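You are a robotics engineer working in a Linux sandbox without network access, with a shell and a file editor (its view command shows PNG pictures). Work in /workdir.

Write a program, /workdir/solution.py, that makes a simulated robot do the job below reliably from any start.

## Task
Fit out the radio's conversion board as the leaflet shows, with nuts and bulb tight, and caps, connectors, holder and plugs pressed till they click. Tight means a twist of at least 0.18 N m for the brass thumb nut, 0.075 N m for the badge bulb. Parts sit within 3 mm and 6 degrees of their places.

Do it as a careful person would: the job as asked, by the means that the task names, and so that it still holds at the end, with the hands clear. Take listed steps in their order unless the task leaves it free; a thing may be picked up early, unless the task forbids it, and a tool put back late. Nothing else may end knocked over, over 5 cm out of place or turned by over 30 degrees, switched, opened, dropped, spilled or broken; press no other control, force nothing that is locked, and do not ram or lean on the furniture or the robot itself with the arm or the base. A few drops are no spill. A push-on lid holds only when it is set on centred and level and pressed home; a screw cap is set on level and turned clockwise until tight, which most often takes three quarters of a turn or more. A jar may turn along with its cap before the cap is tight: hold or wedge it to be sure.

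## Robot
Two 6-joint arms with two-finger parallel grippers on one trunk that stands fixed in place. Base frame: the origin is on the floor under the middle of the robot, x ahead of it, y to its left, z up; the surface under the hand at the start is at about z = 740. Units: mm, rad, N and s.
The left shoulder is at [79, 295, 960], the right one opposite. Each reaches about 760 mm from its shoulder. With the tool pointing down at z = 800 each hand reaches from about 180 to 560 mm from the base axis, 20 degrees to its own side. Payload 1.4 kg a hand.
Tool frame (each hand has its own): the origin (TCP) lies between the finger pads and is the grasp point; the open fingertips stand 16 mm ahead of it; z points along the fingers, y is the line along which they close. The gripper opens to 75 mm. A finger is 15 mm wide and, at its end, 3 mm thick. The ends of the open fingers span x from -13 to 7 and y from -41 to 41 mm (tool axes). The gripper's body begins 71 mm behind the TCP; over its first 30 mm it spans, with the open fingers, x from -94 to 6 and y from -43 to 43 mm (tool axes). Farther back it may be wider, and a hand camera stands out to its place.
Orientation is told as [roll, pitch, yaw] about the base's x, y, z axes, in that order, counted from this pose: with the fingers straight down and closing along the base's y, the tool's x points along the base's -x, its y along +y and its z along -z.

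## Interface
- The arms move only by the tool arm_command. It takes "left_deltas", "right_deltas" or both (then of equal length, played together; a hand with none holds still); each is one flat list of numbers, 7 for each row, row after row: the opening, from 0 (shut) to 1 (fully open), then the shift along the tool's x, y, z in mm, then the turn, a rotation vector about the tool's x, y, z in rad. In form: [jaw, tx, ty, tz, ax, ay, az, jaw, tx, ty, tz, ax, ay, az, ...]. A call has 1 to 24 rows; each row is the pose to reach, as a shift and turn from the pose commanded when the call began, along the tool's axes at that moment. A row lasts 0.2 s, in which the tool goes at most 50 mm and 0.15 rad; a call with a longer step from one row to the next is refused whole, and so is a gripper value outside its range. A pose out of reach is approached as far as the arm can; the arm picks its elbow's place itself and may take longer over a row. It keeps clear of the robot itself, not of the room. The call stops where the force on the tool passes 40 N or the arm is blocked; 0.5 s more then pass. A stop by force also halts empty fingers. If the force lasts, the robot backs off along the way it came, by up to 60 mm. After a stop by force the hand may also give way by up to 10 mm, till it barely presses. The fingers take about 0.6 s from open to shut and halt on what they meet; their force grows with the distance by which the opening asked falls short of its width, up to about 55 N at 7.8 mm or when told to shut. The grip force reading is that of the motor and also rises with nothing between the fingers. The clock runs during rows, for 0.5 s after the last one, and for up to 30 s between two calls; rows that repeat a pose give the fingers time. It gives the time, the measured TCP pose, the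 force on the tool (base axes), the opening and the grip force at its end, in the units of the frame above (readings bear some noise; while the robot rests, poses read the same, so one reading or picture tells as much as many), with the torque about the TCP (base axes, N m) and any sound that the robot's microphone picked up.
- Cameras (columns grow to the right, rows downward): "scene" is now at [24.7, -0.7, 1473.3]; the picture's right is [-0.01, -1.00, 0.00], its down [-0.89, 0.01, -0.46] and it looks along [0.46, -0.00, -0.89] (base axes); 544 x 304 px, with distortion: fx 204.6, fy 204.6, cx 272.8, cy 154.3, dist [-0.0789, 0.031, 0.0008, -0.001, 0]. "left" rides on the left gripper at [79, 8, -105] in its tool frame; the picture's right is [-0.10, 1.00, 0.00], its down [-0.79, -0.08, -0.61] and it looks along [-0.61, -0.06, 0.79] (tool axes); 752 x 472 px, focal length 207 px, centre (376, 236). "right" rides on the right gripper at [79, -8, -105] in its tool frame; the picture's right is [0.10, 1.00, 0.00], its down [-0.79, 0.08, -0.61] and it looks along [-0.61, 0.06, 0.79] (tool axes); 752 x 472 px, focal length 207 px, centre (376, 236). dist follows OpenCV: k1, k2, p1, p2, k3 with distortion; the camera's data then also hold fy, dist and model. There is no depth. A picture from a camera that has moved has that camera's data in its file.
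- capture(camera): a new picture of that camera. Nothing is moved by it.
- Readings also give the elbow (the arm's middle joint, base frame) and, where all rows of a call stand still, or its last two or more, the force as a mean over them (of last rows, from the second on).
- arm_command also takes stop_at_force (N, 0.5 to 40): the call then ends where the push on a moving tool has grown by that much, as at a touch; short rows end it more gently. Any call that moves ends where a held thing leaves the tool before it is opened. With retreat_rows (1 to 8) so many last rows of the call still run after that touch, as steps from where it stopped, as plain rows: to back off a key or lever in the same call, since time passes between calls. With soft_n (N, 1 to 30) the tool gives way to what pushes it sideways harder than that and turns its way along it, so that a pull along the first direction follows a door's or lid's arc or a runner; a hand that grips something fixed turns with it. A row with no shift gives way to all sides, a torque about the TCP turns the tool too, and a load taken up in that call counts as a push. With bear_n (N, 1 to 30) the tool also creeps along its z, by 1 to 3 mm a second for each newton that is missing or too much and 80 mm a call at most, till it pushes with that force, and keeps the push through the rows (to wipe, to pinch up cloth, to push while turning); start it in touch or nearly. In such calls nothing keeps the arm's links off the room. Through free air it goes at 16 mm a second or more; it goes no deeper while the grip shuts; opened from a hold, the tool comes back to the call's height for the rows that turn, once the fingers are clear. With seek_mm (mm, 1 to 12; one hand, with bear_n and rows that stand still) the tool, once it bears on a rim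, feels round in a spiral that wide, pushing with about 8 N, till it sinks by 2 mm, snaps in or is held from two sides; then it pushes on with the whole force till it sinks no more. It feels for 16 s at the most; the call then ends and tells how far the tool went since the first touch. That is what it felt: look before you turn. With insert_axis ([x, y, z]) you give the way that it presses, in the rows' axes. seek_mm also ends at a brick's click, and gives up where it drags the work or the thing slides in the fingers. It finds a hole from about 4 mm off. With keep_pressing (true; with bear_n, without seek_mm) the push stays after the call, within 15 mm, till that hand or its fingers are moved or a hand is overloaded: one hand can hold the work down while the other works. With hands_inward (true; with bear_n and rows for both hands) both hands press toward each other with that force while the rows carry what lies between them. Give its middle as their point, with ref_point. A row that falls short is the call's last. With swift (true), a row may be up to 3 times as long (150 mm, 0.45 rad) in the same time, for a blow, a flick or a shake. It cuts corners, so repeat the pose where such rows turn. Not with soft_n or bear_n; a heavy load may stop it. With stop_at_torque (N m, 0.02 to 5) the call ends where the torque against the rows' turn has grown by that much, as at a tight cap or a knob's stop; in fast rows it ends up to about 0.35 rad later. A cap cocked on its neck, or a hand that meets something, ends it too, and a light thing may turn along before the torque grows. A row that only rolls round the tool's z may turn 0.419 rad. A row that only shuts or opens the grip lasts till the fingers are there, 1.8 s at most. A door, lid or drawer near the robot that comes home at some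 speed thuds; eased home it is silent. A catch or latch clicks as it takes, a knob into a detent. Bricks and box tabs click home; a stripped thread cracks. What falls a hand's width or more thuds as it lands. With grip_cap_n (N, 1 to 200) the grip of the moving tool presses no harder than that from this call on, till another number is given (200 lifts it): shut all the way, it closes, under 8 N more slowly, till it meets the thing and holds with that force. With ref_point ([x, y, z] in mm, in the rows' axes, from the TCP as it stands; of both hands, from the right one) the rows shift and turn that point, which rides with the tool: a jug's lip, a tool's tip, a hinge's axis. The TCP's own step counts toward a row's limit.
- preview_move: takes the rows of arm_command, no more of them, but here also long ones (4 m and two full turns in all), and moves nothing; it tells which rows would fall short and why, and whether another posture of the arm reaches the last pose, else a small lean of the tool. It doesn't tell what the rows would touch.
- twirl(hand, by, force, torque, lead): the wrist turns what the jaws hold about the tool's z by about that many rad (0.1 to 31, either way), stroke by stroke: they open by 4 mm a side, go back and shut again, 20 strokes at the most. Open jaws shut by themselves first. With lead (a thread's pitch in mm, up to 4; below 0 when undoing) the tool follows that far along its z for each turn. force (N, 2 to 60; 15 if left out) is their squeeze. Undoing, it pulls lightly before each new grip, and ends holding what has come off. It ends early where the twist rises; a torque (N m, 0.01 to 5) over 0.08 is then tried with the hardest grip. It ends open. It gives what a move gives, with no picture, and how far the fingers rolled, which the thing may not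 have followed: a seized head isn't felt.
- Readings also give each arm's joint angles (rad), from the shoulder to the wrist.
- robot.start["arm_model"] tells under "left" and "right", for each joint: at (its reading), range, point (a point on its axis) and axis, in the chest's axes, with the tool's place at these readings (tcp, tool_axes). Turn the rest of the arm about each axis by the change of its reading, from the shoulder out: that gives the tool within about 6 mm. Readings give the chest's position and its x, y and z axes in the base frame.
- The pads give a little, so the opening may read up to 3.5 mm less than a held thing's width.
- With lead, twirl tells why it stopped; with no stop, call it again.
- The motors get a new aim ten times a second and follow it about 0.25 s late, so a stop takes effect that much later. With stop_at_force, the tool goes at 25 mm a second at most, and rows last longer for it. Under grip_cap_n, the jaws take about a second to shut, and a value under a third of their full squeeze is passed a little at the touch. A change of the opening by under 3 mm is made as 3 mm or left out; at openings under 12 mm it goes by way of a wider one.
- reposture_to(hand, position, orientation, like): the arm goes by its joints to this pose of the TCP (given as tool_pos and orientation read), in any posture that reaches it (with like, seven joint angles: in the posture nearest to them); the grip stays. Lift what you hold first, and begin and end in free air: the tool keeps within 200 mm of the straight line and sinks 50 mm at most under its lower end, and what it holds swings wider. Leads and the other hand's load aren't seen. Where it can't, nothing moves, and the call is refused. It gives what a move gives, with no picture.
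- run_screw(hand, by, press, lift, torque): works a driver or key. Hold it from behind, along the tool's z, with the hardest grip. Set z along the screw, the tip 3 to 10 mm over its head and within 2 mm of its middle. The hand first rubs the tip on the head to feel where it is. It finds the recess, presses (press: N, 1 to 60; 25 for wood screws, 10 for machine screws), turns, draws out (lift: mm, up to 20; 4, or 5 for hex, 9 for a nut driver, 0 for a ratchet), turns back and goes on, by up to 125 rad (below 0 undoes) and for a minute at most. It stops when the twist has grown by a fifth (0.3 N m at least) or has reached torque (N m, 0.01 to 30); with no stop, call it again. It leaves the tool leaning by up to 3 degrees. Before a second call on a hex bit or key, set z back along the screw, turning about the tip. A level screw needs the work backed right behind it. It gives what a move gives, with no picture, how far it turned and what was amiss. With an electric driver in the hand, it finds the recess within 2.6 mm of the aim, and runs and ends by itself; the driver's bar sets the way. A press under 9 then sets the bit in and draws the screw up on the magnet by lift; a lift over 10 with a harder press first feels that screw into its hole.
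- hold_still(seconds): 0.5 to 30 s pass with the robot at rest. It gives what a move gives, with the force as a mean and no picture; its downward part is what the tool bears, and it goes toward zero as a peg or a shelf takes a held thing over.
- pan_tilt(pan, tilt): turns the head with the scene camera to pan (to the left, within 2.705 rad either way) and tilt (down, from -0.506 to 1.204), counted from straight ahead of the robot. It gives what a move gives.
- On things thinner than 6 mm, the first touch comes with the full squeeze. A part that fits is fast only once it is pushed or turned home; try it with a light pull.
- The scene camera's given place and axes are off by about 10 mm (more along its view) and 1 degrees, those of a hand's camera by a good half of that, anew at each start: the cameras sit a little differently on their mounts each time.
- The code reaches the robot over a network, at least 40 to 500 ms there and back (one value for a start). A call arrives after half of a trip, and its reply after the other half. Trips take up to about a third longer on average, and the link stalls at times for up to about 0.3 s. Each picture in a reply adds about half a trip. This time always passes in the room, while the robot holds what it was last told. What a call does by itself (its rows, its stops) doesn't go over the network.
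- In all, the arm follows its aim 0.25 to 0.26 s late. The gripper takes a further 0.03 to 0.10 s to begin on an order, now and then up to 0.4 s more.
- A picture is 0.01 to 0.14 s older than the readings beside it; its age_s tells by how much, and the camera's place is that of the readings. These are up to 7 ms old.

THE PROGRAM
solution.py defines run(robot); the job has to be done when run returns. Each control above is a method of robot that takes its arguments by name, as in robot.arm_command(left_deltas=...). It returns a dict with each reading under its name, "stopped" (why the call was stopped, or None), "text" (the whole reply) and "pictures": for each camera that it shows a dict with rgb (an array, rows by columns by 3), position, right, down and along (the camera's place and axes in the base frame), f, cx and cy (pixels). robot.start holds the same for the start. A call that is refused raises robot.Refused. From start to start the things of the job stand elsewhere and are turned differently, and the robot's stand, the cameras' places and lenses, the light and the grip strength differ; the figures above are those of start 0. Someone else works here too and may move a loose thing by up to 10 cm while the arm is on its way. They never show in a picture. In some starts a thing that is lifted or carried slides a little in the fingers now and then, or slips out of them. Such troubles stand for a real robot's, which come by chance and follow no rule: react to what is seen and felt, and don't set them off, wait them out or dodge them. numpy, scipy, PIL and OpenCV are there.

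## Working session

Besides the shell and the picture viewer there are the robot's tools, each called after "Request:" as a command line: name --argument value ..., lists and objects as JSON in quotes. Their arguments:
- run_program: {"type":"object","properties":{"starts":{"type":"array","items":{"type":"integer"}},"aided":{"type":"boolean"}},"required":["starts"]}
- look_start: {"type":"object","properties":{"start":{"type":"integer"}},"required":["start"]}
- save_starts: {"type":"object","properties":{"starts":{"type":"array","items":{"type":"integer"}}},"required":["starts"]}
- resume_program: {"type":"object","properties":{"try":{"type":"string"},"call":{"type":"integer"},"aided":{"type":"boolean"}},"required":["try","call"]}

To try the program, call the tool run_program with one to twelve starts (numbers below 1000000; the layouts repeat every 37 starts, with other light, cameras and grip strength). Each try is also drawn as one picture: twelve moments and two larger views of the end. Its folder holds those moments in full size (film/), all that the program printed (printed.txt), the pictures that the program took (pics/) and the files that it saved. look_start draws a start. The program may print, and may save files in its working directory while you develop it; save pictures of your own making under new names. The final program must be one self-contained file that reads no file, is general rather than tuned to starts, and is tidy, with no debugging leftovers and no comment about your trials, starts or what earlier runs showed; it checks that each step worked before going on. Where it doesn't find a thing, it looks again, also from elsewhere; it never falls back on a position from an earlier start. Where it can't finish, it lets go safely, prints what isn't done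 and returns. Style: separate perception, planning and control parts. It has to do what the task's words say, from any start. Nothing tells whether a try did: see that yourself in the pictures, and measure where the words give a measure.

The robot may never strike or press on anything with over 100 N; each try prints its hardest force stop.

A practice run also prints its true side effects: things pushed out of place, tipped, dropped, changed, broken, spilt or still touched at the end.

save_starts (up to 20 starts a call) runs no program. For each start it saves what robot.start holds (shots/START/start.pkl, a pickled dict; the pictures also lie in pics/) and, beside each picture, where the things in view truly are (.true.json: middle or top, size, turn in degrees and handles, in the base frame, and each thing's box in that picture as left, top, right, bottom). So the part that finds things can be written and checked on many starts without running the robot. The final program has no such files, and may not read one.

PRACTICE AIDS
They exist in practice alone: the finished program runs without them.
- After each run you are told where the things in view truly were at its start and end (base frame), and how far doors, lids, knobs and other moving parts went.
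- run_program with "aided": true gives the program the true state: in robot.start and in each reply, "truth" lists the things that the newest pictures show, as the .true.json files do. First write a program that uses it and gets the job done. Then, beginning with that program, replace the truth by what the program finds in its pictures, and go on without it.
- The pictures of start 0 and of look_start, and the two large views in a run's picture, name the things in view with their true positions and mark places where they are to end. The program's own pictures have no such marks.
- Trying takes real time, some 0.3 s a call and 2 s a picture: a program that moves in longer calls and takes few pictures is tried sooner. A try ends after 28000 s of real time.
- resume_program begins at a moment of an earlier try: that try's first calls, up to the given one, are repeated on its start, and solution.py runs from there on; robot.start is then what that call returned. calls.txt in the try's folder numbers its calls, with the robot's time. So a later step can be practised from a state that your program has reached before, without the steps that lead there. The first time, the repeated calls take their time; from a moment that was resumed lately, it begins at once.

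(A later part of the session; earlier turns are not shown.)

```bash
cd /workdir && cat src/a_geometry.py src/b_models.py src/c_belief.py
```

```text
"""Fits out the radio's conversion board in the order of its leaflet.

Geometry and models   poses, the arms' kinematics, shapes of the gripper and the parts
Perception            one Kalman filter over arms and things, fed by model edges in pictures
Planning              grasps, regrasps on the mat, viewpoints and free paths
Control               moving, gripping, setting in, pressing and screwing
Job                   the leaflet's steps, each checked before the next

Units are mm, rad and N. A pose is a 4 x 4 matrix, a twist is (shift, rotation vector).
"""
import re
from contextlib import suppress
from dataclasses import dataclass
from functools import cache, reduce
from itertools import count

import cv2
import numpy as np
from numpy.linalg import inv, norm
from scipy import ndimage
from scipy.spatial import ConvexHull
from scipy.spatial.transform import Rotation

# ======================================================================================
# Geometry
# ======================================================================================

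TABLE = 740.0
DEG = np.pi / 180
UP = np.array([0.0, 0.0, 1.0])
FINGERS_DOWN = np.diag([-1.0, 1.0, -1.0])


def rot(axis, angle):
    """Rotation matrices about "x", "y" or "z"; angle may be an array."""
    k = "xyz".index(axis)
    i, j = (k + 1) % 3, (k + 2) % 3
    R = np.zeros(np.shape(angle) + (3, 3))
    R[..., k, k] = 1
    R[..., i, i] = R[..., j, j] = np.cos(angle)
    R[..., j, i] = np.sin(angle)
    R[..., i, j] = -R[..., j, i]
    return R


def pose(R=np.eye(3), p=(0, 0, 0)):
    M = np.zeros(np.broadcast_shapes(np.shape(R)[:-2], np.shape(p)[:-1]) + (4, 4))
    M[..., :3, :3], M[..., :3, 3], M[..., 3, 3] = R, p, 1
    return M


def shifted(M, by):
    return pose(M[..., :3, :3], M[..., :3, 3] + by)


def apply(M, points):
    """Points of the frame M, in the frame that M is given in."""
    points = np.asarray(points, float)
    origin = M[..., :3, 3] if points.ndim == 1 else M[..., None, :3, 3]
    return points @ np.swapaxes(M[..., :3, :3], -1, -2) + origin


def twist(x, centre=np.zeros(3)):
    R = Rotation.from_rotvec(x[3:]).as_matrix()
    return pose(R, x[:3] + centre - R @ centre)


def untwist(M, centre=np.zeros(3)):
    return np.r_[apply(M, centre) - centre, Rotation.from_matrix(M[:3, :3]).as_rotvec()]


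def adjoint(M):
    """Takes small twists of the frame M to the frame that M is given in."""
    R = M[:3, :3]
    return np.block([[R, np.cross(M[:3, 3], R.T).T], [np.zeros((3, 3)), R]])


def tool_axes(yaw, tilt):
    """Fingers closing level; a positive tilt points them outward along the yaw."""
    return rot("z", yaw) @ rot("y", -np.asarray(tilt, float)) @ FINGERS_DOWN


def unit(v):
    return v / (norm(v, axis=-1, keepdims=True) + 1e-12)


# Nominal kinematics; side is 1 for the left arm and -1 for its mirror image.
JOINT_LOW = np.array([-2.583, -1.535, 0.035, -1.535, 0.035, -2.059])
JOINT_HIGH = np.array([3.019, 2.059, 3.054, 1.535, 3.106, 2.059])
UPPER_ARM, FOREARM, WRIST_LINK = 264.0, np.array([245.0, 0.0, 60.0]), 74.0
WRIST_TO_TCP = np.array([44.0, 0.0, 166.3])


def shoulder(side):
    return np.array([60.0, 300.0 * side, 960.0])


def chain(side, q):
    """Tool pose, and a point on and the direction of each joint's axis."""
    R1 = rot("z", -side * q[0])
    R2 = R1 @ rot("y", q[1])
    R3 = R2 @ rot("y", q[2] - np.pi / 2)
    R4 = R3 @ rot("y", q[3] - np.pi / 2)
    R5 = R4 @ rot("x", side * (q[4] - np.pi / 2))
    R6 = R5 @ rot("z", side * q[5]) @ FINGERS_DOWN
    points = np.cumsum([shoulder(side), 20 * R1[:, 0], UPPER_ARM * R2[:, 2], R3 @ FOREARM,
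                        -WRIST_LINK * R4[:, 2], np.zeros(3)], axis=0)
    axes = np.array([-side * UP, *[R1[:, 1]] * 3, side * R4[:, 0], side * R5[:, 2]])
    return pose(R6, points[5] + R6 @ WRIST_TO_TCP), points, axes


def solve_joints(side, M):
    """Joint angles for tool poses, and the elbow's bend (negative out of reach)."""
    R = M[..., :3, :3]
    x, y, z = np.moveaxis(M[..., :3, 3] - R @ WRIST_TO_TCP - shoulder(side), -1, 0)
    bearing = np.arctan2(y, x)
    Q = rot("z", -bearing) @ R @ FINGERS_DOWN
    pitch = np.arctan2(Q[..., 0, 2], Q[..., 2, 2])
    out, up = np.hypot(x, y) - 20 + WRIST_LINK * np.sin(pitch), z + WRIST_LINK * np.cos(pitch)
    fore = norm(FOREARM)
    cosine = (out ** 2 + up ** 2 - UPPER_ARM ** 2 - fore ** 2) / (2 * UPPER_ARM * fore)
    bend = np.arccos(np.clip(cosine, -1, 1))
    lift = np.arctan2(out, up) - np.arctan2(fore * np.sin(bend), UPPER_ARM + fore * np.cos(bend))
    elbow = bend + np.arctan2(FOREARM[2], FOREARM[0])
    q = np.stack([-side * bearing, lift, elbow, pitch + np.pi - lift - elbow,
                  np.pi / 2 + side * np.arcsin(np.clip(-Q[..., 1, 2], -1, 1)),
                  side * np.arctan2(Q[..., 1, 0], Q[..., 1, 1])], -1)
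    return q, np.where(cosine > 1, 1 - cosine, bend)


# ======================================================================================
# Models
# ======================================================================================

# Colours of level faces, in a picture scaled so that the mat has the colour MAT.
MAT, SHADED_MAT = (80, 103, 103), (58, 68, 56)
WHITE, CREAM, BLACK, GREY = (205, 190, 168), (195, 172, 122), (37, 33, 29), (48, 44, 40)
GREEN, DARK_GREEN, RED, BLUE = (88, 152, 90), (33, 55, 33), (125, 30, 17), (40, 35, 70)
WOOD, MDF, BRASS, STEEL = (170, 126, 76), (129, 97, 52), (138, 90, 15), (130, 116, 98)
GLINTING_BRASS, PRINT, PALE_GREEN = (205, 158, 52), (105, 95, 78), (100, 112, 86)


class Solid:
    """A convex piece of a model: it can be hit by rays, outlined and kept clear of."""

    def __init__(self, corners, colour, sharp=True, shade=0.44, glint=None):
        self.corners = np.array(corners, float)
        self.low, self.high = self.corners.min(0), self.corners.max(0)
        self.middle, self.radius = (self.low + self.high) / 2, norm(self.high - self.low) / 2
        self.colour, self.sharp, self.shade, self.glint = np.array(colour, float), sharp, shade, glint
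        self.bulky = (self.high - self.low).min() > 0.6

    def looks(self, rays, normals):
        """Its colours under light from above, for directions in the room's axes."""
        colours = self.colour * (1 - self.shade * (1 - np.clip(normals[:, 2:], -0.4, 1)))
        if self.glint is not None:
            mirrored = rays[:, 2:] - 2 * (rays * normals).sum(1, keepdims=True) * normals[:, 2:]
            colours += (self.glint - colours) * np.exp((mirrored - 1) / 0.05)
        return colours


class Prism(Solid):
    """The convex hull of some corners."""

    def __init__(self, corners, colour, **looks):
        super().__init__(corners, colour, **looks)
        hull = ConvexHull(self.corners)
        planes = hull.equations.round(6) + 0.0
        self.planes = np.unique(planes, axis=0)
        self.ridges = [self.corners[np.delete(face, k)]
                       for i, face in enumerate(hull.simplices)
                       for k, j in enumerate(hull.neighbors[i])
                       if j > i and planes[i, :3] @ planes[j, :3] < 0.99]

    def hit(self, origin, rays):
        slope = rays @ self.planes[:, :3].T
        t = -(self.planes[:, :3] @ origin + self.planes[:, 3]) / np.where(slope == 0, 1e-9, slope)
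        entries = np.where(slope < 0, t, -np.inf)
        first = entries.max(1)
        inside = (first > 0) & (first <= np.where(slope < 0, np.inf, t).min(1))
        return np.where(inside, first, np.inf), self.planes[entries.argmax(1), :3]

    def outline(self, eye, step):
        for a, b in self.ridges:
            yield from _dots_on_line(a, b, step)

    def distance(self, points):
        beyond = np.maximum(self.low - points, points - self.high)
        return np.maximum((points @ self.planes[:, :3].T + self.planes[:, 3]).max(-1),
                          norm(np.maximum(beyond, 0), axis=-1) + np.minimum(beyond.max(-1), 0))


class Cone(Solid):
    """An upright frustum between two (height, radius) rings."""

    def __init__(self, xy, foot, top, colour, **looks):
        self.centre = np.array([*xy, 0.0])
        (self.z0, self.r0), (self.z1, self.r1) = foot, top
        self.flare = (self.r1 - self.r0) / (self.z1 - self.z0)
        super().__init__([self.centre + (r * np.cos(a), r * np.sin(a), z)
                          for z, r in (foot, top) for a in np.arange(12) * np.pi / 6],
                         colour, **looks)

    def hit(self, origin, rays):
        o = origin - self.centre
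        r, rise = self.r0 + self.flare * (o[2] - self.z0), self.flare * rays[:, 2]
        a, b = (rays[:, :2] ** 2).sum(1) - rise ** 2 + 1e-12, rays[:, :2] @ o[:2] - r * rise
        root = b * b - a * (o[:2] @ o[:2] - r * r)
        t = (-b - np.sqrt(np.maximum(root, 0))) / a
        p = o + t[:, None] * rays
        t[(root <= 0) | (t <= 0) | (p[:, 2] < self.z0) | (p[:, 2] > self.z1)] = np.inf
        normals = unit(unit(p * (1, 1, 0)) - self.flare * UP)
        if not self.z0 <= o[2] <= self.z1:
            z, r, way = (self.z1, self.r1, 1) if o[2] > self.z1 else (self.z0, self.r0, -1)
            to_end = (z - o[2]) / (rays[:, 2] + 1e-12)
            on_end = (to_end > 0) & (norm(o[:2] + to_end[:, None] * rays[:, :2], axis=1) <= r)
            t[on_end], normals[on_end] = to_end[on_end], way * UP
        return t, normals

    def outline(self, eye, step):
        for z, r in ((self.z1, self.r1), (self.z0, self.r0))[:1 + self.bulky]:
            if r > step / 2:
                n = int(np.clip(2 * np.pi * r / step, 8, 32))
                spokes = rot("z", np.arange(n) * 2 * np.pi / n)
                yield self.centre + r * spokes[:, :, 0] + z * UP, spokes[:, :, 1]
        e = eye - self.centre
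        cosine = (self.r0 + self.flare * (e[2] - self.z0)) / norm(e[:2])
        if abs(cosine) < 1:
            for u in rot("z", np.arctan2(e[1], e[0]) + np.arccos(cosine) * np.r_[1, -1])[:, :, 0]:
                yield from _dots_on_line(self.centre + u * self.r0 + self.z0 * UP,
                                         self.centre + u * self.r1 + self.z1 * UP, step)

    def distance(self, points):
        p = points - self.centre
        out = norm(p[..., :2], axis=-1) - max(self.r0, self.r1)
        over = np.maximum(self.z0 - p[..., 2], p[..., 2] - self.z1)
        return np.where((out > 0) & (over > 0), np.hypot(out, over), np.maximum(out, over))


def _dots_on_line(a, b, step):
    length = norm(b - a)
    if length > 0.8 * step:
        n = min(int(length / step) + 1, 40)
        yield a + np.outer((np.arange(n) + 0.7) / (n + 0.4), b - a), np.tile(unit(b - a), (n, 1))


def slab(xy, size, z0, z1):
    return [(xy[0] + i * size[0] / 2, xy[1] + j * size[1] / 2, z)
            for i in (-1, 1) for j in (-1, 1) for z in (z0, z1)]


def block(xy, size, z0, z1, colour, **looks):
    return Prism(slab(xy, size, z0, z1), colour, **looks)


def rod(xy, radius, z0, z1, colour, **looks):
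    return Cone(xy, (z0, radius), (z1, radius), colour, **looks)


def hole(xy, radius, z, colour):
    return rod(xy, radius, z - 0.05, z + 0.05, colour)


def lathe(profile, colour, **looks):
    return [Cone((0, 0), a, b, colour, **looks) for a, b in zip(profile, profile[1:]) if b[0] > a[0]]


def fence(xy, inner, wall, z0, z1, colour, bevel, **looks):
    """Four walls round a pocket, with a bevel that leads into it."""
    section = [(0, z0), (0, z1 - bevel), (bevel, z1), (wall, z1), (wall, z0)]
    return [Prism([(xy[0] + i * (inner[0] / 2 + out), xy[1] + j * (inner[1] / 2 + out), z)
                   for out, z in section for i, j in ends], colour, **looks)
            for ends in (((1, 1), (1, -1)), ((-1, 1), (-1, -1)), ((1, 1), (-1, 1)), ((1, -1), (-1, -1)))]


# One finger by levels along the tool's z: (z, rear edge, thickness); the front edge is at x = 6.
FINGER = np.array([(15.4, -4.7, 3.2), (0, -17.4, 5.7), (-8, -22.6, 7), (-40, -43.5, 19.7), (-62, -90, 23)])
FINGER_FRONT, FULL_GAP = 6.0, 75.0


def finger(side, gap):
    return [Prism([(x, side * (gap / 2 + y), z) for z, rear, thick in FINGER[levels]
                   for x in (FINGER_FRONT, rear) for y in (0, thick)], GREY, sharp=sharp, shade=0)
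            for levels, sharp in ((slice(0, 3), True), (slice(2, 4), True), (slice(3, 5), False))]


FINGER_SOLIDS = {side: finger(side, 0) for side in (1, -1)}
PALM_SOLIDS = [block((-44, 0), (100, 90), -100, -62, GREY)]
CAMERA_AT = np.array([79.0, 0.0, -105.0])
TRUNK_FRONT, TRUNK_TOP = 168.0, 905.0


def _finger_balls():
    for z in (13.8, 11, 7.5, 4, 0, -5, -11, -18, -26, -35, -45, -55):
        rear, thick = (np.interp(-z, -FINGER[:, 0], FINGER[:, k]) for k in (1, 2))
        r = thick / 2
        for x in np.linspace(FINGER_FRONT - r, rear + r, int((FINGER_FRONT - rear) / thick) + 2):
            yield x, r, z, r


FINGER_BALLS = np.array(list(_finger_balls()))
PALM_BALLS = np.array(
    [(x, y, z, 10) for x in np.linspace(-85, -3, 6) for y in np.linspace(-36, 36, 5) for z in (-71, -92)]
    + [(-88, y, -68, 15) for y in np.linspace(-32, 32, 5)]
    + [(-44, 0, z, r) for z, r in ((-125, 36), (-165, 36), (-205, 40), (-240, 48))]
    + [(x, 0, -126, 13) for x in (10, 30, 50)] + [(86, y, -115, 21.5) for y in (-8, 8)])


def gripper_balls(gap):
    """Spheres (x, y, z, radius) that fill the gripper, in the tool frame."""
    balls = FINGER_BALLS + (0, gap / 2, 0, 0)
    return np.vstack([balls, balls * (1, -1, 1, 1), PALM_BALLS])


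def gripper_bodies(tool, gap):
    return [(PALM_SOLIDS, tool)] + [(solids, tool @ pose(p=(0, side * gap / 2, 0)))
                                    for side, solids in FINGER_SOLIDS.items()]


@dataclass(frozen=True)
class Grip:
    """Where a part is held: the fingers close along its "x" or "y" over `point`,
    which then lies `depth` ahead of the TCP."""
    axis: str
    width: float
    point: tuple
    depth: float


@dataclass(frozen=True)
class Thread:
    """How a part is screwed home."""
    pitch: float
    squeeze: float
    tight: float    # the twist that counts as tight, with a margin
    limit: float    # the rise of the twist at which a stroke is stopped
    push: float     # on the last turn, so that what the part is screwed into doesn't turn along


UPRIGHT, UPSIDE_DOWN, ON_SIDE, ON_BACK = np.eye(3), rot("x", np.pi), rot("y", np.pi / 2), rot("x", -np.pi / 2)


@dataclass(eq=False)
class Kind:
    """A kind of thing. Its frame stands at the middle of its foot, as it is fitted."""
    name: str
    solids: list
    palette: tuple = ()         # the colours by which it is spotted
    count: int = 1
    rests: tuple = (UPRIGHT,)   # the ways in which it can lie, the usual one first
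    turns: int = 1              # how often it looks the same in a turn about z; 0 if round
    grips: tuple = ()
    squeeze: float = 40.0
    entry: float = 0.0          # how deep it goes into its place
    approach: float = 12.0      # from how far over that it has to come straight down
    stop: float = 0.0           # how far over its seat it rests till it is pressed or screwed
    capture: float = 2.0        # from how far aside it still slides in
< truncated lines 358-383 >
...15.0, 41.0, 75.0, 1.6
AMP_AT, TRAY_AT, SEAT_AT = np.array([-62.65, -44.9]), np.array([-58.5, 52.5]), (86, 50.5)
CLIPS_AT, STUDS_AT = [(44, -52), (100, -52)], [TRAY_AT + (0, y) for y in (34, -34)]
AMP_HOLES = [(x, y) for y in (32, -32) for x in (-49, 49)]
SOCKETS_AT, JACK_AT = [(-18, -27), (18, -27)], (-42, 0)
CORD_ROOT = np.array([-65.0, 0.0, 17.0])    # on the power supply

OPEN_FINGERS = Kind("open fingers", finger(1, FULL_GAP) + finger(-1, FULL_GAP))
BOARD = Kind("board", [
    block((0, 0), (260, 190), 3, BOARD_TOP, MDF),
    *[rod(AMP_AT + xy, 1.8, BOARD_TOP, POST_TOP, WHITE) for xy in AMP_HOLES],
    *[rod(xy, 2.7, BOARD_TOP, STUD_TOP, STEEL, sharp=False) for xy in STUDS_AT],
    *fence(TRAY_AT, (112.8, 44.7), 4.1, BOARD_TOP, 22, (165, 120, 72), 2, shade=0.5),
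    *[s for xy in CLIPS_AT for s in fence(xy, (30.9, 20.8), 3, BOARD_TOP, 20.2, (135, 128, 122), 1.2, shade=0.6)],
    rod(SEAT_AT, 18, BOARD_TOP, 27, WHITE), hole(SEAT_AT, 9.1, 27, (100, 85, 65))])
LEAFLET = Kind("leaflet", [
    Prism([(x, y, z) for x, z in outline for y in (-212, 212)], colour, sharp=sharp, shade=0.1)
    for outline, colour, sharp in ((((0, 0), (0, 4), (75, 124), (76, 122)), WHITE, True),
                                   (((75, 124), (76, 122), (170, 276), (171, 274)), WHITE, False),
                                   (((2, 0), (171, 272), (175, 0)), MDF, False))])
STAND = Kind("stand", [
    block((0, 0), (40, 100), 0, 17, WOOD),
    hole((0, 27), 9.75, 17, (120, 90, 55)), hole((0, -27), 7.5, 17, (120, 90, 55))], (WOOD,))
SPACER = Kind("spacer", [
    rod((0, 0), 6, 0, 14, WHITE), *[hole((0, 0), 2.3, z, (90, 85, 75)) for z in (0, 14)]],
    (WHITE, CREAM), count=4, rests=(UPRIGHT, ON_SIDE), turns=0, grips=(Grip("y", 12, (0, 0, 8), 9),),
    entry=26, self_righting=25 * DEG)
AMP = Kind("amplifier", [
    block((0, 0), (110, 76), 0, PCB, RED), *[hole(xy, 2.45, PCB, MAT) for xy in AMP_HOLES],
    block((0, 9), (38, 26), PCB, 23, (16, 14, 12)), block((46, 0), (15.4, 28.5), PCB, 2.1, BLUE),
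    rod(JACK_AT, 7, PCB, 13, BLACK), hole(JACK_AT, 3.5, 13, (8, 6, 6)),
    *[s for xy in SOCKETS_AT for s in fence(xy, (15.6, 10.6), 2.25, PCB, 8.8, GREEN, 1, shade=0.6)],
    *[rod((x, y), 4, PCB, 9.7, STEEL) for x in (-27, 27) for y in (-11, 24.3)]],
    (RED, BLACK, GREEN, BLUE), grips=(Grip("y", 26, (0, 9, 15), 6), Grip("x", 38, (0, 7, 17), 8)), squeeze=50, entry=12)
CAP = Kind("cap", [
    *lathe([(0, 5.9), (13.1, 5.9), (15, 4)], BLACK, shade=0.6), hole((0, 0), 2.7, 0, (22, 20, 18))],
    (BLACK,), count=4, rests=(ON_SIDE, UPRIGHT, UPSIDE_DOWN), turns=0, grips=(Grip("y", 12, (0, 0, 7.5), 9.5),),
    squeeze=55, entry=10.4, stop=1.5, clicks=True, self_righting=25 * DEG)
TERMINAL = Kind("terminal block", [
    block((0, 0), (15.2, 10.2), 0, 7, GREEN), block((0, 0), (17, 13), 7, 22, GREEN),
    *[block((x, y), (4, 0.1), 10, 15, (35, 50, 25)) for x in (-4, 4) for y in (-6.5, 6.5)],
    *[hole((x, 0), 2.5, 22, STEEL) for x in (-4, 4)]],
    (GREEN,), count=2, rests=(ON_BACK, UPRIGHT, ON_SIDE, UPSIDE_DOWN), turns=2,
    grips=(Grip("x", 17, (0, 0, 15), 9), Grip("y", 13, (0, 0, 15), 9)),
    squeeze=55, entry=7, stop=6, capture=1.5, clicks=True, self_righting=10 * DEG, tilt_cost=0.8)
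SUPPLY = Kind("power supply", [
    Prism(slab((0, 0), (110, 43), 3, 29) + slab((0, 0), (104, 37), 0, 32), BLACK),
    block((-60, 0), (10, 7.5), 13, 20.5, BLACK),
    *[block(xy, size, 32, 32.1, PRINT, sharp=False) for xy, size in (((32, -1), (24, 7.5)), ((-18, 10), (57, 4)))]],
    (BLACK,), grips=tuple(Grip("y", 43, (x, 0, 21), 3) for x in (0, -17, 17, -28, 28)), squeeze=55, entry=5.6,
    approach=58, lean=20 * DEG)
BAR = Kind("clamp bar", [
    block((0, 0), (22, 90), 0, 12, WOOD),
    *[hole((0, y), 3.65, z, (60, 50, 35)) for y in (-34, 34) for z in (0, 12)]],
    (WOOD,), rests=(UPRIGHT, ON_SIDE), turns=2, grips=(Grip("x", 22, (0, 0, 6.5), 9.5),), entry=28)
NUT = Kind("thumb nut", [
    *lathe([(0, 7.7), (7, 7.7), (7, 13), (15, 13)], BRASS, shade=0.55, glint=GLINTING_BRASS),
    *[hole((0, 0), 3.1, z, (30, 25, 10)) for z in (0, 15)]],
    (BRASS, GLINTING_BRASS), count=2, rests=(UPRIGHT, UPSIDE_DOWN), turns=0, grips=(Grip("y", 26, (0, 0, 11), 8),),
    entry=16, stop=5.5, thread=Thread(1.0, 50, 0.35, 0.4, 0))
PLUG = Kind("plug", [
    rod((0, 0), 2.75, 0, 9, STEEL, sharp=False),
    *lathe([(9, 5.8), (30.5, 5.8), (30.5, 4.2), (40.5, 2.4)], BLACK)],
    (BLACK,), rests=(ON_SIDE,), turns=0, grips=(Grip("y", 11.6, (0, 0, 21), 9.5),),
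    squeeze=55, entry=9, stop=8, clicks=True)
LEVER = Kind("lever connector", [
    block((0, 0), (30, 20), 0, 12.5, DARK_GREEN),
    *[block((5.67 * i, 0), (4.3, 16.3), 12.5, 14, WHITE) for i in range(-2, 3)]],
    (DARK_GREEN, PALE_GREEN, WHITE), count=2, rests=(UPRIGHT, ON_BACK, ON_SIDE, UPSIDE_DOWN), turns=2,
    grips=(Grip("y", 20, (0, 0, 11.5), 10), Grip("x", 30, (0, 0, 11.5), 10)),
    squeeze=55, entry=5, stop=4, capture=1.5, clicks=True)
HOLDER = Kind("lamp holder", [
    *lathe([(0, 9), (11, 9), (11, 13.1), (45.3, 13.1)], WHITE, shade=0.3),
    hole((0, 0), 6.3, 45.3, (140, 125, 110))],
    (WHITE, CREAM), rests=(ON_SIDE, UPRIGHT, UPSIDE_DOWN), turns=0, grips=(Grip("y", 26, (0, 0, 30), 4),),
    squeeze=55, entry=11.5, stop=10, clicks=True, self_righting=8 * DEG)
BULB = Kind("bulb", [
    rod((0, 0), 5.9, 0, 20.4, STEEL, sharp=False),
    *lathe([(20.4, 6.9), (26.6, 11.2), (46.3, 11.2), (52.6, 8.6), (56, 3.2)], CREAM, shade=0.1)],
    (WHITE, CREAM), rests=(ON_SIDE,), turns=0, grips=(Grip("y", 22.4, (0, 0, 37), 5.5),), squeeze=20,
    entry=18, stop=5, thread=Thread(2.0, 35, 0.1, 0.25, 22))

LOOSE_KINDS = (AMP, SUPPLY, STAND, BAR, LEVER, BULB, HOLDER, NUT, TERMINAL, PLUG, SPACER, CAP)


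# ======================================================================================
# Perception: what is believed
# ======================================================================================

class Belief:
    """The joint uncertainty of arms and things. Each member keeps its own best guess."""

    def __init__(self):
        self.cov, self.members = np.zeros((0, 0)), []

    def admit(self, member, spread):
        n = len(self.cov)
        self.cov = np.pad(self.cov, (0, len(spread)))
        self.cov[n:, n:] = np.diag(np.square(spread))
        self.members.append(member)
        return slice(n, len(self.cov))

    def spread(self, A):
        return A @ self.cov @ A.T

    def update(self, A, H, g, noise):
        """Takes in normal equations H z = g on z = A x + noise, x being the errors."""
        gain = self.cov @ A.T @ inv(np.eye(len(A)) + H @ (self.spread(A) + noise))
        correction = gain @ g
        self.cov = self.cov - gain @ H @ A @ self.cov
        self.cov = (self.cov + self.cov.T) / 2
        for member in self.members:
            member.nudge(correction[member.slot])

    def replace(self, slot, A, noise):
        """The errors in a slot become A x + noise."""
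        rows = A @ self.cov
        own = rows @ A.T + noise
        self.cov[slot], self.cov[:, slot] = rows, rows.T
        self.cov[slot, slot] = own

    def selector(self, slot):
        return np.eye(len(self.cov))[slot]


class Arm:
    """Where a tool and its camera truly are, given what the motors read."""
    OFFSET, BASE, MOUNT, PLAY, LOCAL, JITTER = (slice(0, 6), slice(6, 12), slice(12, 18),
                                                slice(18, 20), slice(20, 26), slice(26, 29))
    BACKLASH = 0.12 * DEG       # of the first joint, to either side
    FLEX = 0.2                  # mm / N by which a loaded tool gives way, unseen by the motors
    PASSING = np.r_[np.array([0.17, 0.09, 0.08, 0.12, 0.12, 0.12]) * DEG, 0.35, 0.35, 0.3]
    SPREAD = np.r_[np.array([1.1, 0.8, 0.8, 2.5, 2.0, 3.0]) * DEG, 5, 5, 3, 0.3 * DEG, 0.4 * DEG,
                   0.3 * DEG, [4] * 3, [0.4 * DEG] * 3, [0.08 * DEG] * 2, PASSING]

    def __init__(self, belief, name, start):
        self.belief, self.name, self.side = belief, name, 1 if name == "left" else -1
        self.slot = belief.admit(self, self.SPREAD)
        self.errors = np.zeros(len(self.SPREAD))
        self.errors[[1, 9, 10, 18, 19]] = np.array([0.7, 0.22 * self.side, -0.6, 0.06, 0.06]) * DEG  # sag
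        self.told_mount = inv(self.told_pose(start)) @ camera_pose(start["pictures"][name])
        self.q = solve_joints(self.side, self.told_pose(start))[0]
        self.gap, self.slack = start[name + "_finger_gap"], 0.0

    def told_pose(self, reply):
        R = Rotation.from_euler("xyz", reply[self.name + "_orientation"]).as_matrix()
        return pose(R @ FINGERS_DOWN, reply[self.name + "_tool_pos"])

    def moved_to(self, told, force):
        """Takes the readings after a move; the errors that belong to one posture fade."""
        q = solve_joints(self.side, told)[0]
        keep = np.r_[[0.985 * np.exp(-norm((q - self.q) * (2, 2, 2, 1, 1, 1)) / 1.4)] * 6, 0, 0, 0]
        flex = np.r_[np.zeros(8), self.FLEX * max(force[2] - 4, 0)]
        passing = slice(self.slot.start + self.LOCAL.start, self.slot.stop)
        self.belief.replace(passing, keep[:, None] * self.belief.selector(passing),
                            np.diag((1 - keep ** 2) * self.PASSING ** 2 + (0.6 * flex) ** 2))
        self.errors[self.LOCAL.start:] = keep * self.errors[self.LOCAL.start:] + flex
        self.slack = np.clip(self.slack - (q[0] - self.q[0]), -self.BACKLASH, self.BACKLASH)
        self.q = q

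    def nudge(self, by):
        self.errors += by

    @property
    def base(self):
        return twist(self.errors[self.BASE], shoulder(self.side))

    def _hang(self, q):
        """The side to which the gripper's weight takes up the play of the wrist's joints."""
        tool, points, axes = chain(self.side, q + self.errors[self.OFFSET])
        return np.tanh((np.cross(apply(tool, (-39, 0, -96)) - points[3:5], -UP) * axes[3:5]).sum(1) / 6)

    def _true_joints(self, q):
        slack = np.clip(self.slack - (q[0] - self.q[0]), -self.BACKLASH, self.BACKLASH)
        play = np.r_[slack, 0, 0, self._hang(q) * self.errors[self.PLAY], 0]
        return q + self.errors[self.OFFSET] + self.errors[self.LOCAL] + play

    def pose_at(self, q):
        return shifted(self.base @ chain(self.side, self._true_joints(q))[0], self.errors[self.JITTER])

    @property
    def pose(self):
        return self.pose_at(self.q)

    @property
    def mount(self):
        return self.told_mount @ twist(self.errors[self.MOUNT])

    def reach(self, M):
        """Readings that put the tool at the poses M, and the room left to the joints' ends."""
        q, bend = solve_joints(self.side, inv(self.base) @ M)
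        q = q - self.errors[self.OFFSET]
        room = np.minimum(q - JOINT_LOW, JOINT_HIGH - q).min(-1)
        return q, np.minimum(room, (bend - self.errors[2] - 0.25) / 3)

    def within_reach(self, M):
        """M, or the pose next to it on the same level that the arm can take."""
        inward = unit((shoulder(self.side) - M[:3, 3]) * (1, 1, 0))
        poses = shifted(M, np.outer((0, 10, 20, 35, 50, 70, -15, -30, -60), inward))
        return poses[np.minimum(self.reach(poses)[1], 0.01).argmax()]

    def joints_for(self, M):
        q = self.reach(M)[0]
        return q - (self._true_joints(q) - q - self.errors[self.OFFSET])

    def jacobian(self, camera=False):
        """The world twist of the tool, or of its camera, for each error of the belief."""
        _, points, axes = chain(self.side, self._true_joints(self.q))
        joints = adjoint(self.base) @ np.c_[np.cross(points, axes), axes].T
        mount = adjoint(self.pose @ self.mount) * camera
        own = np.c_[joints, adjoint(pose(p=shoulder(self.side))), mount,
                    joints[:, 3:5] * self._hang(self.q), joints, np.eye(6, 3)]
        return own @ self.belief.selector(self.slot)


class Thing:
    """A thing that lies in the room (no parent), rides on another thing or is held by an arm."""

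    def __init__(self, belief, kind):
        self.belief, self.kind = belief, kind
        self.slot = belief.admit(self, np.ones(6))
        self.parent, self.local, self.known = None, np.eye(4), False
        self.grain = np.inf     # the size of a pixel in the picture in which it was recognised

    def nudge(self, by):
        self.local = self.local @ twist(by)

    @property
    def pose(self):
        return self.parent.pose @ self.local if self.parent else self.local

    @property
    def middle(self):
        return apply(self.pose, self.kind.middle)

    @property
    def body(self):
        return self.kind.solids, self.pose

    @property
    def loose(self):
        return self.known and self.parent is None and self.kind in LOOSE_KINDS

    @property
    def held(self):
        return isinstance(self.parent, Arm)

    def rides_on(self, other):
        return self.parent is other or isinstance(self.parent, Thing) and self.parent.rides_on(other)

    def jacobian(self):
        own = adjoint(self.pose) @ self.belief.selector(self.slot)
        return own + self.parent.jacobian() if self.parent else own

    def doubt(self, against, point):
        """The covariance of a point that rides on the thing, as seen from another thing."""
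        return self.belief.spread((adjoint(pose(p=-point)) @ (self.jacobian() - against.jacobian()))[:3])

    def _own_noise(self, spread, axes):
        A = adjoint(pose(self.pose[:3, :3].T @ axes, self.kind.middle))
        return A @ np.diag(np.square(spread)) @ A.T

    def put(self, M, spread, parent=None):
        """Starts afresh at M; spread is about the middle, in the room's axes."""
        self.parent, self.known = parent, True
        self.local = inv(parent.pose) @ M if parent else M
        self.belief.replace(self.slot, 0 * self.belief.selector(self.slot),
                            self._own_noise(spread, np.eye(3)))

    def forget(self):
        self.hand_to(None)
        self.known = False

    def loosen(self, spread, axes=np.eye(3)):
        self.belief.cov[self.slot, self.slot] += self._own_noise(spread, axes)

    def hand_to(self, parent):
        """Changes the parent and keeps all that is known about the pose."""
        M, A = self.pose, self.jacobian() - (parent.jacobian() if parent else 0)
        self.belief.replace(self.slot, adjoint(inv(M)) @ A, 0)
        self.parent, self.local = parent, inv(parent.pose) @ M if parent else M

    def constrain(self, M, spread, axes=np.eye(3), against=None):
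        """Takes it as measured that the thing is at M, which rides on `against`."""
        frame = pose(axes, self.middle)
        A = adjoint(inv(frame)) @ (self.jacobian() - (against.jacobian() if against else 0))
        H = np.diag(1 / np.square(spread))
        self.belief.update(A, H, H @ untwist(inv(frame) @ M @ inv(self.pose) @ frame), 0)


def camera_pose(picture):
    u, _, v = np.linalg.svd(np.array([picture["right"], picture["down"], picture["along"]]).T)
    return pose(u @ v, picture["position"])
```

```bash
cd /workdir && sed -n 225,256p src/b_models.py; cat src/d_vision.py
```

```text
    approach: float = 12.0      # from how far over that it has to come straight down
    stop: float = 0.0           # how far over its seat it rests till it is pressed or screwed
    capture: float = 2.0        # from how far aside it still slides in
    clicks: bool = False
    thread: Thread = None
    self_righting: float = 0.0  # the lean from which it safely settles upright
    lean: float = 0.0           # how far it may lean about its x when it is taken or let go
    tilt_cost: float = 0.3      # how much a tool tilted by 45 degrees hampers fitting it

    def __post_init__(self):
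        self.corners = np.vstack([s.corners for s in self.solids])
        self.low, self.high = self.corners.min(0), self.corners.max(0)
        self.middle = (self.low + self.high) / 2
        self.radius = norm(self.corners - self.middle, axis=1).max()

    @property
    def hull(self):
        """Points that fill its bounding box."""
        ticks = [np.linspace(a, b, int((b - a) / 16) + 2) for a, b in zip(self.low, self.high)]
        return np.stack(np.meshgrid(*ticks), -1).reshape(-1, 3)

    def resting(self, R, xy, floor=TABLE):
        """The pose with axes R and the middle over xy, touching the floor."""
        middle, lowest = R @ self.middle, (R[..., 2, :] @ self.corners.T).min(-1)
        return pose(R, (np.asarray(xy) @ np.eye(2, 3) - middle) * (1, 1, 0)
                    + np.multiply.outer(floor - lowest, UP))


BOARD_TOP, POST_TOP, STUD_TOP, PCB = 15.0, 41.0, 75.0, 1.6
AMP_AT, TRAY_AT, SEAT_AT = np.array([-62.65, -44.9]), np.array([-58.5, 52.5]), (86, 50.5)
CLIPS_AT, STUDS_AT = [(44, -52), (100, -52)], [TRAY_AT + (0, y) for y in (34, -34)]
AMP_HOLES = [(x, y) for y in (32, -32) for x in (-49, 49)]
# ======================================================================================
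# Perception: reading pictures
# ======================================================================================

def log_colour(rgb):
    return np.log(np.asarray(rgb, "f4") + 20)


class View:
    """A picture, white-balanced on the mat, and the pose of its camera."""

    def __init__(self, picture, camera):
        self.camera, self.dist = camera, picture.get("dist")
        self.f = np.array([picture["f"], picture.get("fy", picture["f"])])
        self.centre = np.array([picture["cx"], picture["cy"]])
        rgb = picture["rgb"].astype("f4")
        self.size = np.array(rgb.shape[1::-1])
        r, g, b = (coarse := rgb[::4, ::4].reshape(-1, 3)).T
        teal = coarse[(g > 1.15 * r) & (b > 1.15 * r) & (abs(b - g) < 0.25 * g) & (g > 45)]
        if len(teal) > 200:
            rgb *= MAT / np.median(teal, axis=0)
        self.log = log_colour(rgb)

    @property
    def eye(self):
        return self.camera[:3, 3]

    def project(self, points):
        p = (points - self.eye) @ self.camera[:3, :3]
        xy = p[..., :2] / np.maximum(p[..., 2:], 1e-3)
        if self.dist is not None:
            r2 = np.minimum((xy ** 2).sum(-1, keepdims=True), 4)
            xy = xy * (1 + self.dist[0] * r2 + self.dist[1] * r2 ** 2)
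        return self.centre + self.f * xy

    def rays(self, uv):
        xy = (uv - self.centre) / self.f
        return unit(np.concatenate([xy, np.ones_like(xy[..., :1])], -1) @ self.camera[:3, :3].T)

    def on_level(self, uv, z):
        rays = self.rays(uv)
        return self.eye + rays * (z - self.eye[2]) / np.minimum(rays[..., 2:], -1e-3)

    def shows(self, uv, margin=4):
        return ((uv > margin) & (uv < self.size - margin)).all(-1)

    def sample(self, uv):
        u, v = np.moveaxis(uv - 0.5, -1, 0).astype("f4")
        return cv2.remap(self.log, u, v, cv2.INTER_LINEAR, borderMode=cv2.BORDER_REPLICATE)

    def pixel_size(self, point):
        return max((point - self.eye) @ self.camera[:3, 2], 20) / self.f[0]


def cast(eye, rays, bodies):
    """Range, colour and index of the body (-1 for the mat) that each ray meets first."""
    depth = np.full(len(rays), np.inf)
    colour, which = np.tile(np.array(MAT, float), (len(rays), 1)), np.full(len(rays), -1)
    for index, (solids, M) in enumerate(bodies):
        origin, local = (eye - M[:3, 3]) @ M[:3, :3], rays @ M[:3, :3]
        middles = np.array([s.middle for s in solids]) - origin
        outside = (middles ** 2).sum(1) - [s.radius ** 2 for s in solids]
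        near = middles @ local.T > np.where(outside > 0, np.sqrt(abs(outside)), -np.inf)[:, None]
        for k in np.flatnonzero(near.any(1)):
            solid, i = solids[k], np.flatnonzero(near[k])
            t, normals = solid.hit(origin, local[i])
            first = t < depth[i]
            i = i[first]
            depth[i], which[i] = t[first], index
            colour[i] = solid.looks(rays[i], normals[first] @ M[:3, :3].T)
    return depth, colour, which


class Edges:
    """Points on the visible edges of bodies[0], and how well the picture matches the
    expected change of colour across each at shifts of up to `reach` pixels. Shadows upset
    the colours: a change of the right shape but another colour counts by `leniency`."""
    HALF = 7
    TAPER = np.hanning(2 * HALF + 3)[2:-2] ** 0.5

    def __init__(self, view, bodies, reach, leniency=0.0):
        self.view, self.leniency, self.count = view, leniency, 0
        points, along = self._visible_points(bodies)
        if not len(points):
            return
        uv = view.project(points)
        tangent = unit(view.project(points + 0.1 * along) - uv)
        normal = tangent[:, ::-1] * (1, -1)
        rays = view.rays(self._across(uv, normal, self.HALF))
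        colours = cast(view.eye, rays.reshape(-1, 3), bodies)[1].reshape(rays.shape)
        expected = np.diff(log_colour(ndimage.gaussian_filter1d(colours, 1.3, 1, mode="nearest")),
                           axis=1) * self.TAPER[:, None]
        plain = norm(expected[:, self.HALF - 2:self.HALF + 1], axis=(1, 2)) > 0.045
        self.points, self.uv, self.normal = points[plain], uv[plain], normal[plain]
        self.count, self.shifts = len(self.uv), np.arange(-int(2 * reach), int(2 * reach) + 1) / 2
        if self.count:
            self._match(expected[plain], tangent[plain])

    def _visible_points(self, bodies):
        view, (solids, M) = self.view, bodies[0]
        eye = apply(inv(M), view.eye)
        dots = [d for s in solids if s.sharp
                for d in s.outline(eye, 2.8 * view.pixel_size(apply(M, s.middle)))]
        if not dots:
            return [], []
        points = apply(M, np.vstack([d[0] for d in dots]))
        along = np.vstack([d[1] for d in dots]) @ M[:3, :3].T
        sight = points - view.eye
        seen = view.shows(view.project(points))
        seen[seen] = cast(view.eye, unit(sight[seen]), bodies)[0] > norm(sight[seen], axis=1) - 0.7
        return points[seen], along[seen]

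    @staticmethod
    def _across(uv, normal, half):
        return uv[:, None] + (np.arange(-half, half)[:, None] + 0.5) / 2 * normal[:, None]

    def _match(self, expected, tangent):
        line = self._across(self.uv, self.normal, self.HALF + len(self.shifts) // 2)
        seen = np.diff(sum(self.view.sample(line + a * tangent[:, None]) for a in (-1, 0, 1)) / 3, axis=1)
        windows = np.lib.stride_tricks.sliding_window_view(seen, 2 * self.HALF - 1, axis=1)
        size = norm(expected, axis=(1, 2))[:, None]
        shape = np.linalg.svd(expected, full_matrices=False)[0][:, :, 0] * self.TAPER
        self.response = np.maximum(np.einsum("nsck,nkc->ns", windows, expected * self.TAPER[:, None]) / size,
                                   self.leniency * norm(np.einsum("nsck,nk->nsc", windows, shape), axis=2))
        energy = np.einsum("nsck,nsck,k->ns", windows, windows, self.TAPER ** 2)
        self.likeness = self.response / np.sqrt(energy + ((0.25 - 0.15 * self.leniency) * size) ** 2 + 0.03 ** 2)

    def peaks(self, near, width):
        """For each point the best match close to the shift `near`: its shift and quality."""
        r, rows = self.response, np.arange(self.count)
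        quality = np.zeros_like(r)
        quality[:, 1:-1] = self.likeness[:, 1:-1] ** 2 * (r[:, 1:-1] >= np.maximum(r[:, :-2], r[:, 2:]))
        k = (quality * np.exp(-0.5 * ((self.shifts - near[:, None]) / width) ** 2)).argmax(1)
        k = k.clip(1, len(self.shifts) - 2)
        a, b, c = (r[rows, k + i] for i in (-1, 0, 1))
        return (self.shifts[k] + 0.25 * np.clip((a - c) / np.minimum(a - 2 * b + c, -1e-6), -1, 1),
                quality[rows, k])

    def best_shift(self):
        """The shifts of all points under the best slide and turn of the whole outline."""
        reach = self.shifts[-1]
        step = max(reach / 12, 0.75)
        votes = ndimage.gaussian_filter1d(self.likeness ** 3, 1.6 * step, axis=1)
        line = np.arange(-reach, reach + 0.1, step)
        slides = np.stack(np.meshgrid(line, line), -1).reshape(-1, 2) @ self.normal.T
        arm = self.uv - self.uv.mean(0)
        turn = arm[:, 0] * self.normal[:, 1] - arm[:, 1] * self.normal[:, 0]
        trials = np.vstack([slides + turn * a * min(2 * step / (abs(turn).max() + 1), 0.1)
                            for a in (0, -1, 1, -2, 2, -3, 3)])
        k = np.clip(np.round(2 * (trials + reach)).astype(int), 0, len(self.shifts) - 1)
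        return trials[votes[np.arange(self.count), k].sum(1).argmax()]

    def share(self, good):
        """The share of good points, with extra weight on the direction that has the fewest."""
        weights = (self.normal @ rot("z", np.arange(12) * 15 * DEG)[:, :2, 0].T) ** 2 + 1e-3
        return (good.mean() + (good @ weights / weights.sum(0)).min()) / 2

    def jacobian(self, centre):
        """Shift of each point in pixels for a twist of the body about `centre`."""
        R = self.view.camera[:3, :3]
        p = (self.points - self.view.eye) @ R
        pull = np.c_[self.normal, -(self.normal * p[:, :2]).sum(1) / p[:, 2]] * self.view.f[0] / p[:, 2:]
        return np.c_[pull @ R.T, np.cross(self.points - centre, pull @ R.T)]


@dataclass
class Fit:
    """The outcome of fitting a model to a picture, as a twist from where it was expected."""
    move: np.ndarray
    H: np.ndarray
    g: np.ndarray
    count: int
    share: float        # of the edge points that were found
    surprise: float     # the squared size of the move, in spreads


def search_reach(view, centre, size, spread):
    """How many pixels the edges of a body of that size may lie from where they are expected."""
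    doubt = np.sqrt(np.trace(spread[:3, :3]) / 2 + np.trace(spread[3:, 3:]) * size ** 2 / 4)
    return max(2.5 * doubt / view.pixel_size(centre), 2.5)


def fit_model(view, moving, fixed, centre, spread, reach, move=np.zeros(6), leniency=0.0):
    """Fits moving[0] under the prior `spread` of its twist; the other bodies only hide it."""
    prior = inv(spread)
    for rounds_left in range(6, -1, -1):
        step = twist(move, centre)
        edges = Edges(view, [(s, step @ M) for s, M in moving] + fixed, reach, leniency)
        if edges.count < 8:
            return None
        J, before = edges.jacobian(apply(step, centre)), move
        shift = edges.best_shift() if reach > 4.5 else np.zeros(edges.count)
        for width in np.geomspace(reach / 2.2, max(reach / 12, 0.5), 8):
            found, quality = edges.peaks(shift, 1.5 * width)
            weight = quality / (1 + ((found - shift) / width) ** 2) ** 2 / 0.5 ** 2
            H, g = J.T @ (J * weight[:, None]), J.T @ (weight * (found + J @ before))
            move = np.linalg.solve(H + prior, g)
            shift = J @ (move - before)
        good = (quality > 0.35) & (abs(found - shift) < 0.9)
        if not rounds_left or reach <= 2.5 and (abs(shift).max() < 0.7 or good.mean() < 0.25):
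            return Fit(move, H, g, edges.count, edges.share(good), move @ prior @ move)
        reach = max(reach / 2.5, 2.5)


def picture_noise(view, thing):
    """What a fit cannot tell for flaws of model and picture: a twist about the middle."""
    pixel, sight = view.pixel_size(thing.middle), thing.middle - view.eye
    angle = 0.3 * pixel / thing.kind.radius
    noise = np.diag([(0.15 * pixel) ** 2] * 3 + [angle ** 2] * 3)
    noise[:3, :3] += np.outer(sight, sight) * (angle * (5 if thing.held else 1)) ** 2
    return noise


def plan_view(view, z, cell=4.0):
    """The picture laid out on the level z: log colours and the (x, y) of each cell."""
    xy = np.stack(np.meshgrid(np.arange(120, 900, cell), np.arange(-520, 560, cell), indexing="ij"), -1)
    uv = view.project(np.dstack([xy, np.full(xy.shape[:2], z)]))
    return view.sample(uv) * view.shows(uv, 0)[..., None], xy


def find_outline(view, z, evidence, template, yaws):
    """The level pose at which template(x, y) agrees best with evidence(red, green, blue)."""
    plan, xy = plan_view(view, z)
    field = np.pad(evidence(*np.moveaxis(plan, -1, 0)).astype("f4"), 60)
    cells = np.stack(np.meshgrid(*[np.arange(-60, 61) * 4.0] * 2, indexing="ij"), -1)
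    best = -np.inf, None
    for R in rot("z", yaws):
        pattern = template(*np.moveaxis(cells @ R[:2, :2], -1, 0)).astype("f4")
        score = cv2.matchTemplate(field, pattern / abs(pattern).sum(), cv2.TM_CCORR)
        at = np.unravel_index(score.argmax(), score.shape)
        if score[at] > best[0]:
            best = score[at], pose(R, (*xy[at], TABLE))
    return best


def find_board(view):
    """The board by its brown face on the mat, turned so that the white seat is in its place."""
    def brown(r, g, b):
        return 1.0 * ((r - g > 0.12) & (r - g < 0.5) & (g - b > 0.25)) - (g - r > 0.08)

    def face(x, y):
        beyond = np.maximum(abs(x) - 130, abs(y) - 95)
        return 1.0 * (beyond < 0) - 2.0 * ((beyond > 0) & (beyond < 20))

    score, M = find_outline(view, TABLE + BOARD_TOP, brown, face, np.arange(0, 180, 3) * DEG)
    around = np.mgrid[-20:21:4, -20:21:4, 27:28].reshape(3, -1).T + (*SEAT_AT, 0)
    ways = [M, M @ pose(rot("z", np.pi))]
    return score, max(ways, key=lambda W: view.sample(view.project(apply(W, around))[None])[..., 2].mean())


def find_leaflet(view):
    """The leaflet by the pale strip along its foot."""
    def pale(r, g, b):
        return 1.0 * ((r > g - 0.03) & (g - b < 0.25) & (b > log_colour(100))) - (g - r > 0.08)

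    def foot(x, y):
        beyond = np.maximum(-x, abs(y) - 215)
        return 1.0 * ((beyond < 0) & (x < 40)) - 1.5 * ((beyond > 0) & (beyond < 20) & (x < 30))

    return find_outline(view, TABLE, pale, foot, np.arange(-16, 17, 2) * DEG)


def mismatch(log, colour):
    """How unlike a colour each pixel is, from 0 to 1; shading counts for little."""
    expected = log_colour(colour)
    d = log - expected
    vivid = np.ptp(expected, axis=-1)
    hue = ((d[..., 0] - d[..., 1]) ** 2 + (d[..., 2] - d[..., 1]) ** 2) / (0.13 + 0.3 * vivid) ** 2
    light = np.maximum(abs(d.mean(-1) + 0.12) - 0.4, 0) ** 2 / 0.25 ** 2
    return np.minimum(hue + light, 1)


def unlike_mat(log):
    return np.minimum(mismatch(log, MAT), mismatch(log, SHADED_MAT))


def silhouette(view, bodies, grow):
    """The pixels that the bodies cover, and `grow` more all round."""
    mask = np.zeros(view.size[::-1], "u1")
    for solids, M in bodies:
        for solid in solids:
            corners = apply(M, solid.corners)
            ahead = (corners - view.eye) @ view.camera[:3, 2]
            corners += np.outer(np.maximum(8 - ahead, 0), view.camera[:3, 2])
            if solid.bulky and ahead.max() > 8:
                outline = cv2.convexHull((8 * view.project(corners) - 4).astype("i4"))
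                cv2.fillConvexPoly(mask, outline, 1, shift=3)
    return cv2.dilate(mask, np.ones((2 * grow + 1,) * 2, "u1")) > 0


def blobs(mask):
    """The pixel centres of each patch of a mask."""
    mask = cv2.morphologyEx(mask.astype("u1"), cv2.MORPH_CLOSE, np.ones((3, 3), "u1"))
    labels, _ = ndimage.label(ndimage.binary_opening(mask, np.ones((2, 2))), np.ones((3, 3)))
    for n, (rows, columns) in enumerate(ndimage.find_objects(labels), 1):
        v, u = np.nonzero(labels[rows, columns] == n)
        if len(u) >= 12:
            yield np.c_[u + columns.start, v + rows.start] + 0.5


def guess_poses(view, kind, blob, hidden, floor):
    """Resting poses whose silhouettes overlap the blob, as (overlap, pose), the best first."""
    centre = blob.mean(0)
    spot = view.on_level(centre, floor + min(kind.high - kind.low) / 2)
    spread = view.project(spot + kind.radius * np.vstack([np.eye(3), -np.eye(3)])) - centre
    half = 1.15 * norm(spread, axis=0) / np.sqrt(2) + 1
    cell = np.maximum(half / 15, 0.7)
    uv = centre + np.mgrid[-15:16, -15:16].reshape(2, -1).T * cell
    rays, area = view.rays(uv), len(blob) / cell.prod()
    field = np.zeros(hidden.shape, "f4")
    field[blob[:, 1].astype(int), blob[:, 0].astype(int)] = 1
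    shape = [s for s in kind.solids if s.bulky and s.sharp]
    guesses = []
    for rank, rest in enumerate(kind.rests):
        turns = kind.turns if abs(rest[2, 2]) > 0.5 else 1
        for n, yaw in enumerate(np.arange(0, 360 / turns, 15) if turns else [0]):
            R = rot("z", yaw * DEG) @ rest
            M = kind.resting(R, spot[:2], floor)
            covered = uv[cast(view.eye, rays, [(shape, M)])[2] == 0]
            if n == 0 and not 0.25 < area / (len(covered) + 1) < 3:
                break
            z = apply(M, kind.middle)[2]
            slide = view.on_level(centre, z) - view.on_level(covered.mean(0), z)
            u, v = np.clip(covered + centre - covered.mean(0), 0, view.size - 1).astype(int).T
            common = field[v, u].sum()
            overlap = common / (area + len(covered) - 0.7 * hidden[v, u].sum() - common)
            guesses.append((overlap - 0.06 * (rank > 0), shifted(M, slide)))
    return sorted(guesses, key=lambda guess: -guess[0])


def shading_error(view, thing_body, others, points):
    """What is left between picture and model around the points, once the brightness of the
    body and of its ground are matched."""
    uv = view.project(points)
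    low, high = uv.min(0) - 2, uv.max(0) + 2
    cell = max((high - low).max() / 70, 0.5)
    grid = np.dstack(np.meshgrid(*[np.arange(a, b, cell) for a, b in zip(low, high)]))
    _, colour, which = cast(view.eye, view.rays(grid).reshape(-1, 3), [thing_body] + others)
    blur = (0.7 / cell, 0.7 / cell, 0)
    inside = ndimage.gaussian_filter((which == 0).reshape(grid.shape[:2] + (1,)).astype("f4"), blur)
    left = view.sample(grid) - log_colour(ndimage.gaussian_filter(colour.reshape(grid.shape[:2] + (3,)), blur))
    ramp = (grid - grid.mean((0, 1))) / (high - low)
    terms = np.dstack([inside, 1 - inside, ramp * (1 - inside)]).reshape(-1, 4)
    left = left.reshape(-1, 3)
    left = left - terms @ np.linalg.lstsq(terms, left, rcond=None)[0]
    return np.minimum(((left - 0.6 * left.mean(1, keepdims=True)) ** 2).sum(1), 0.1).mean()
```

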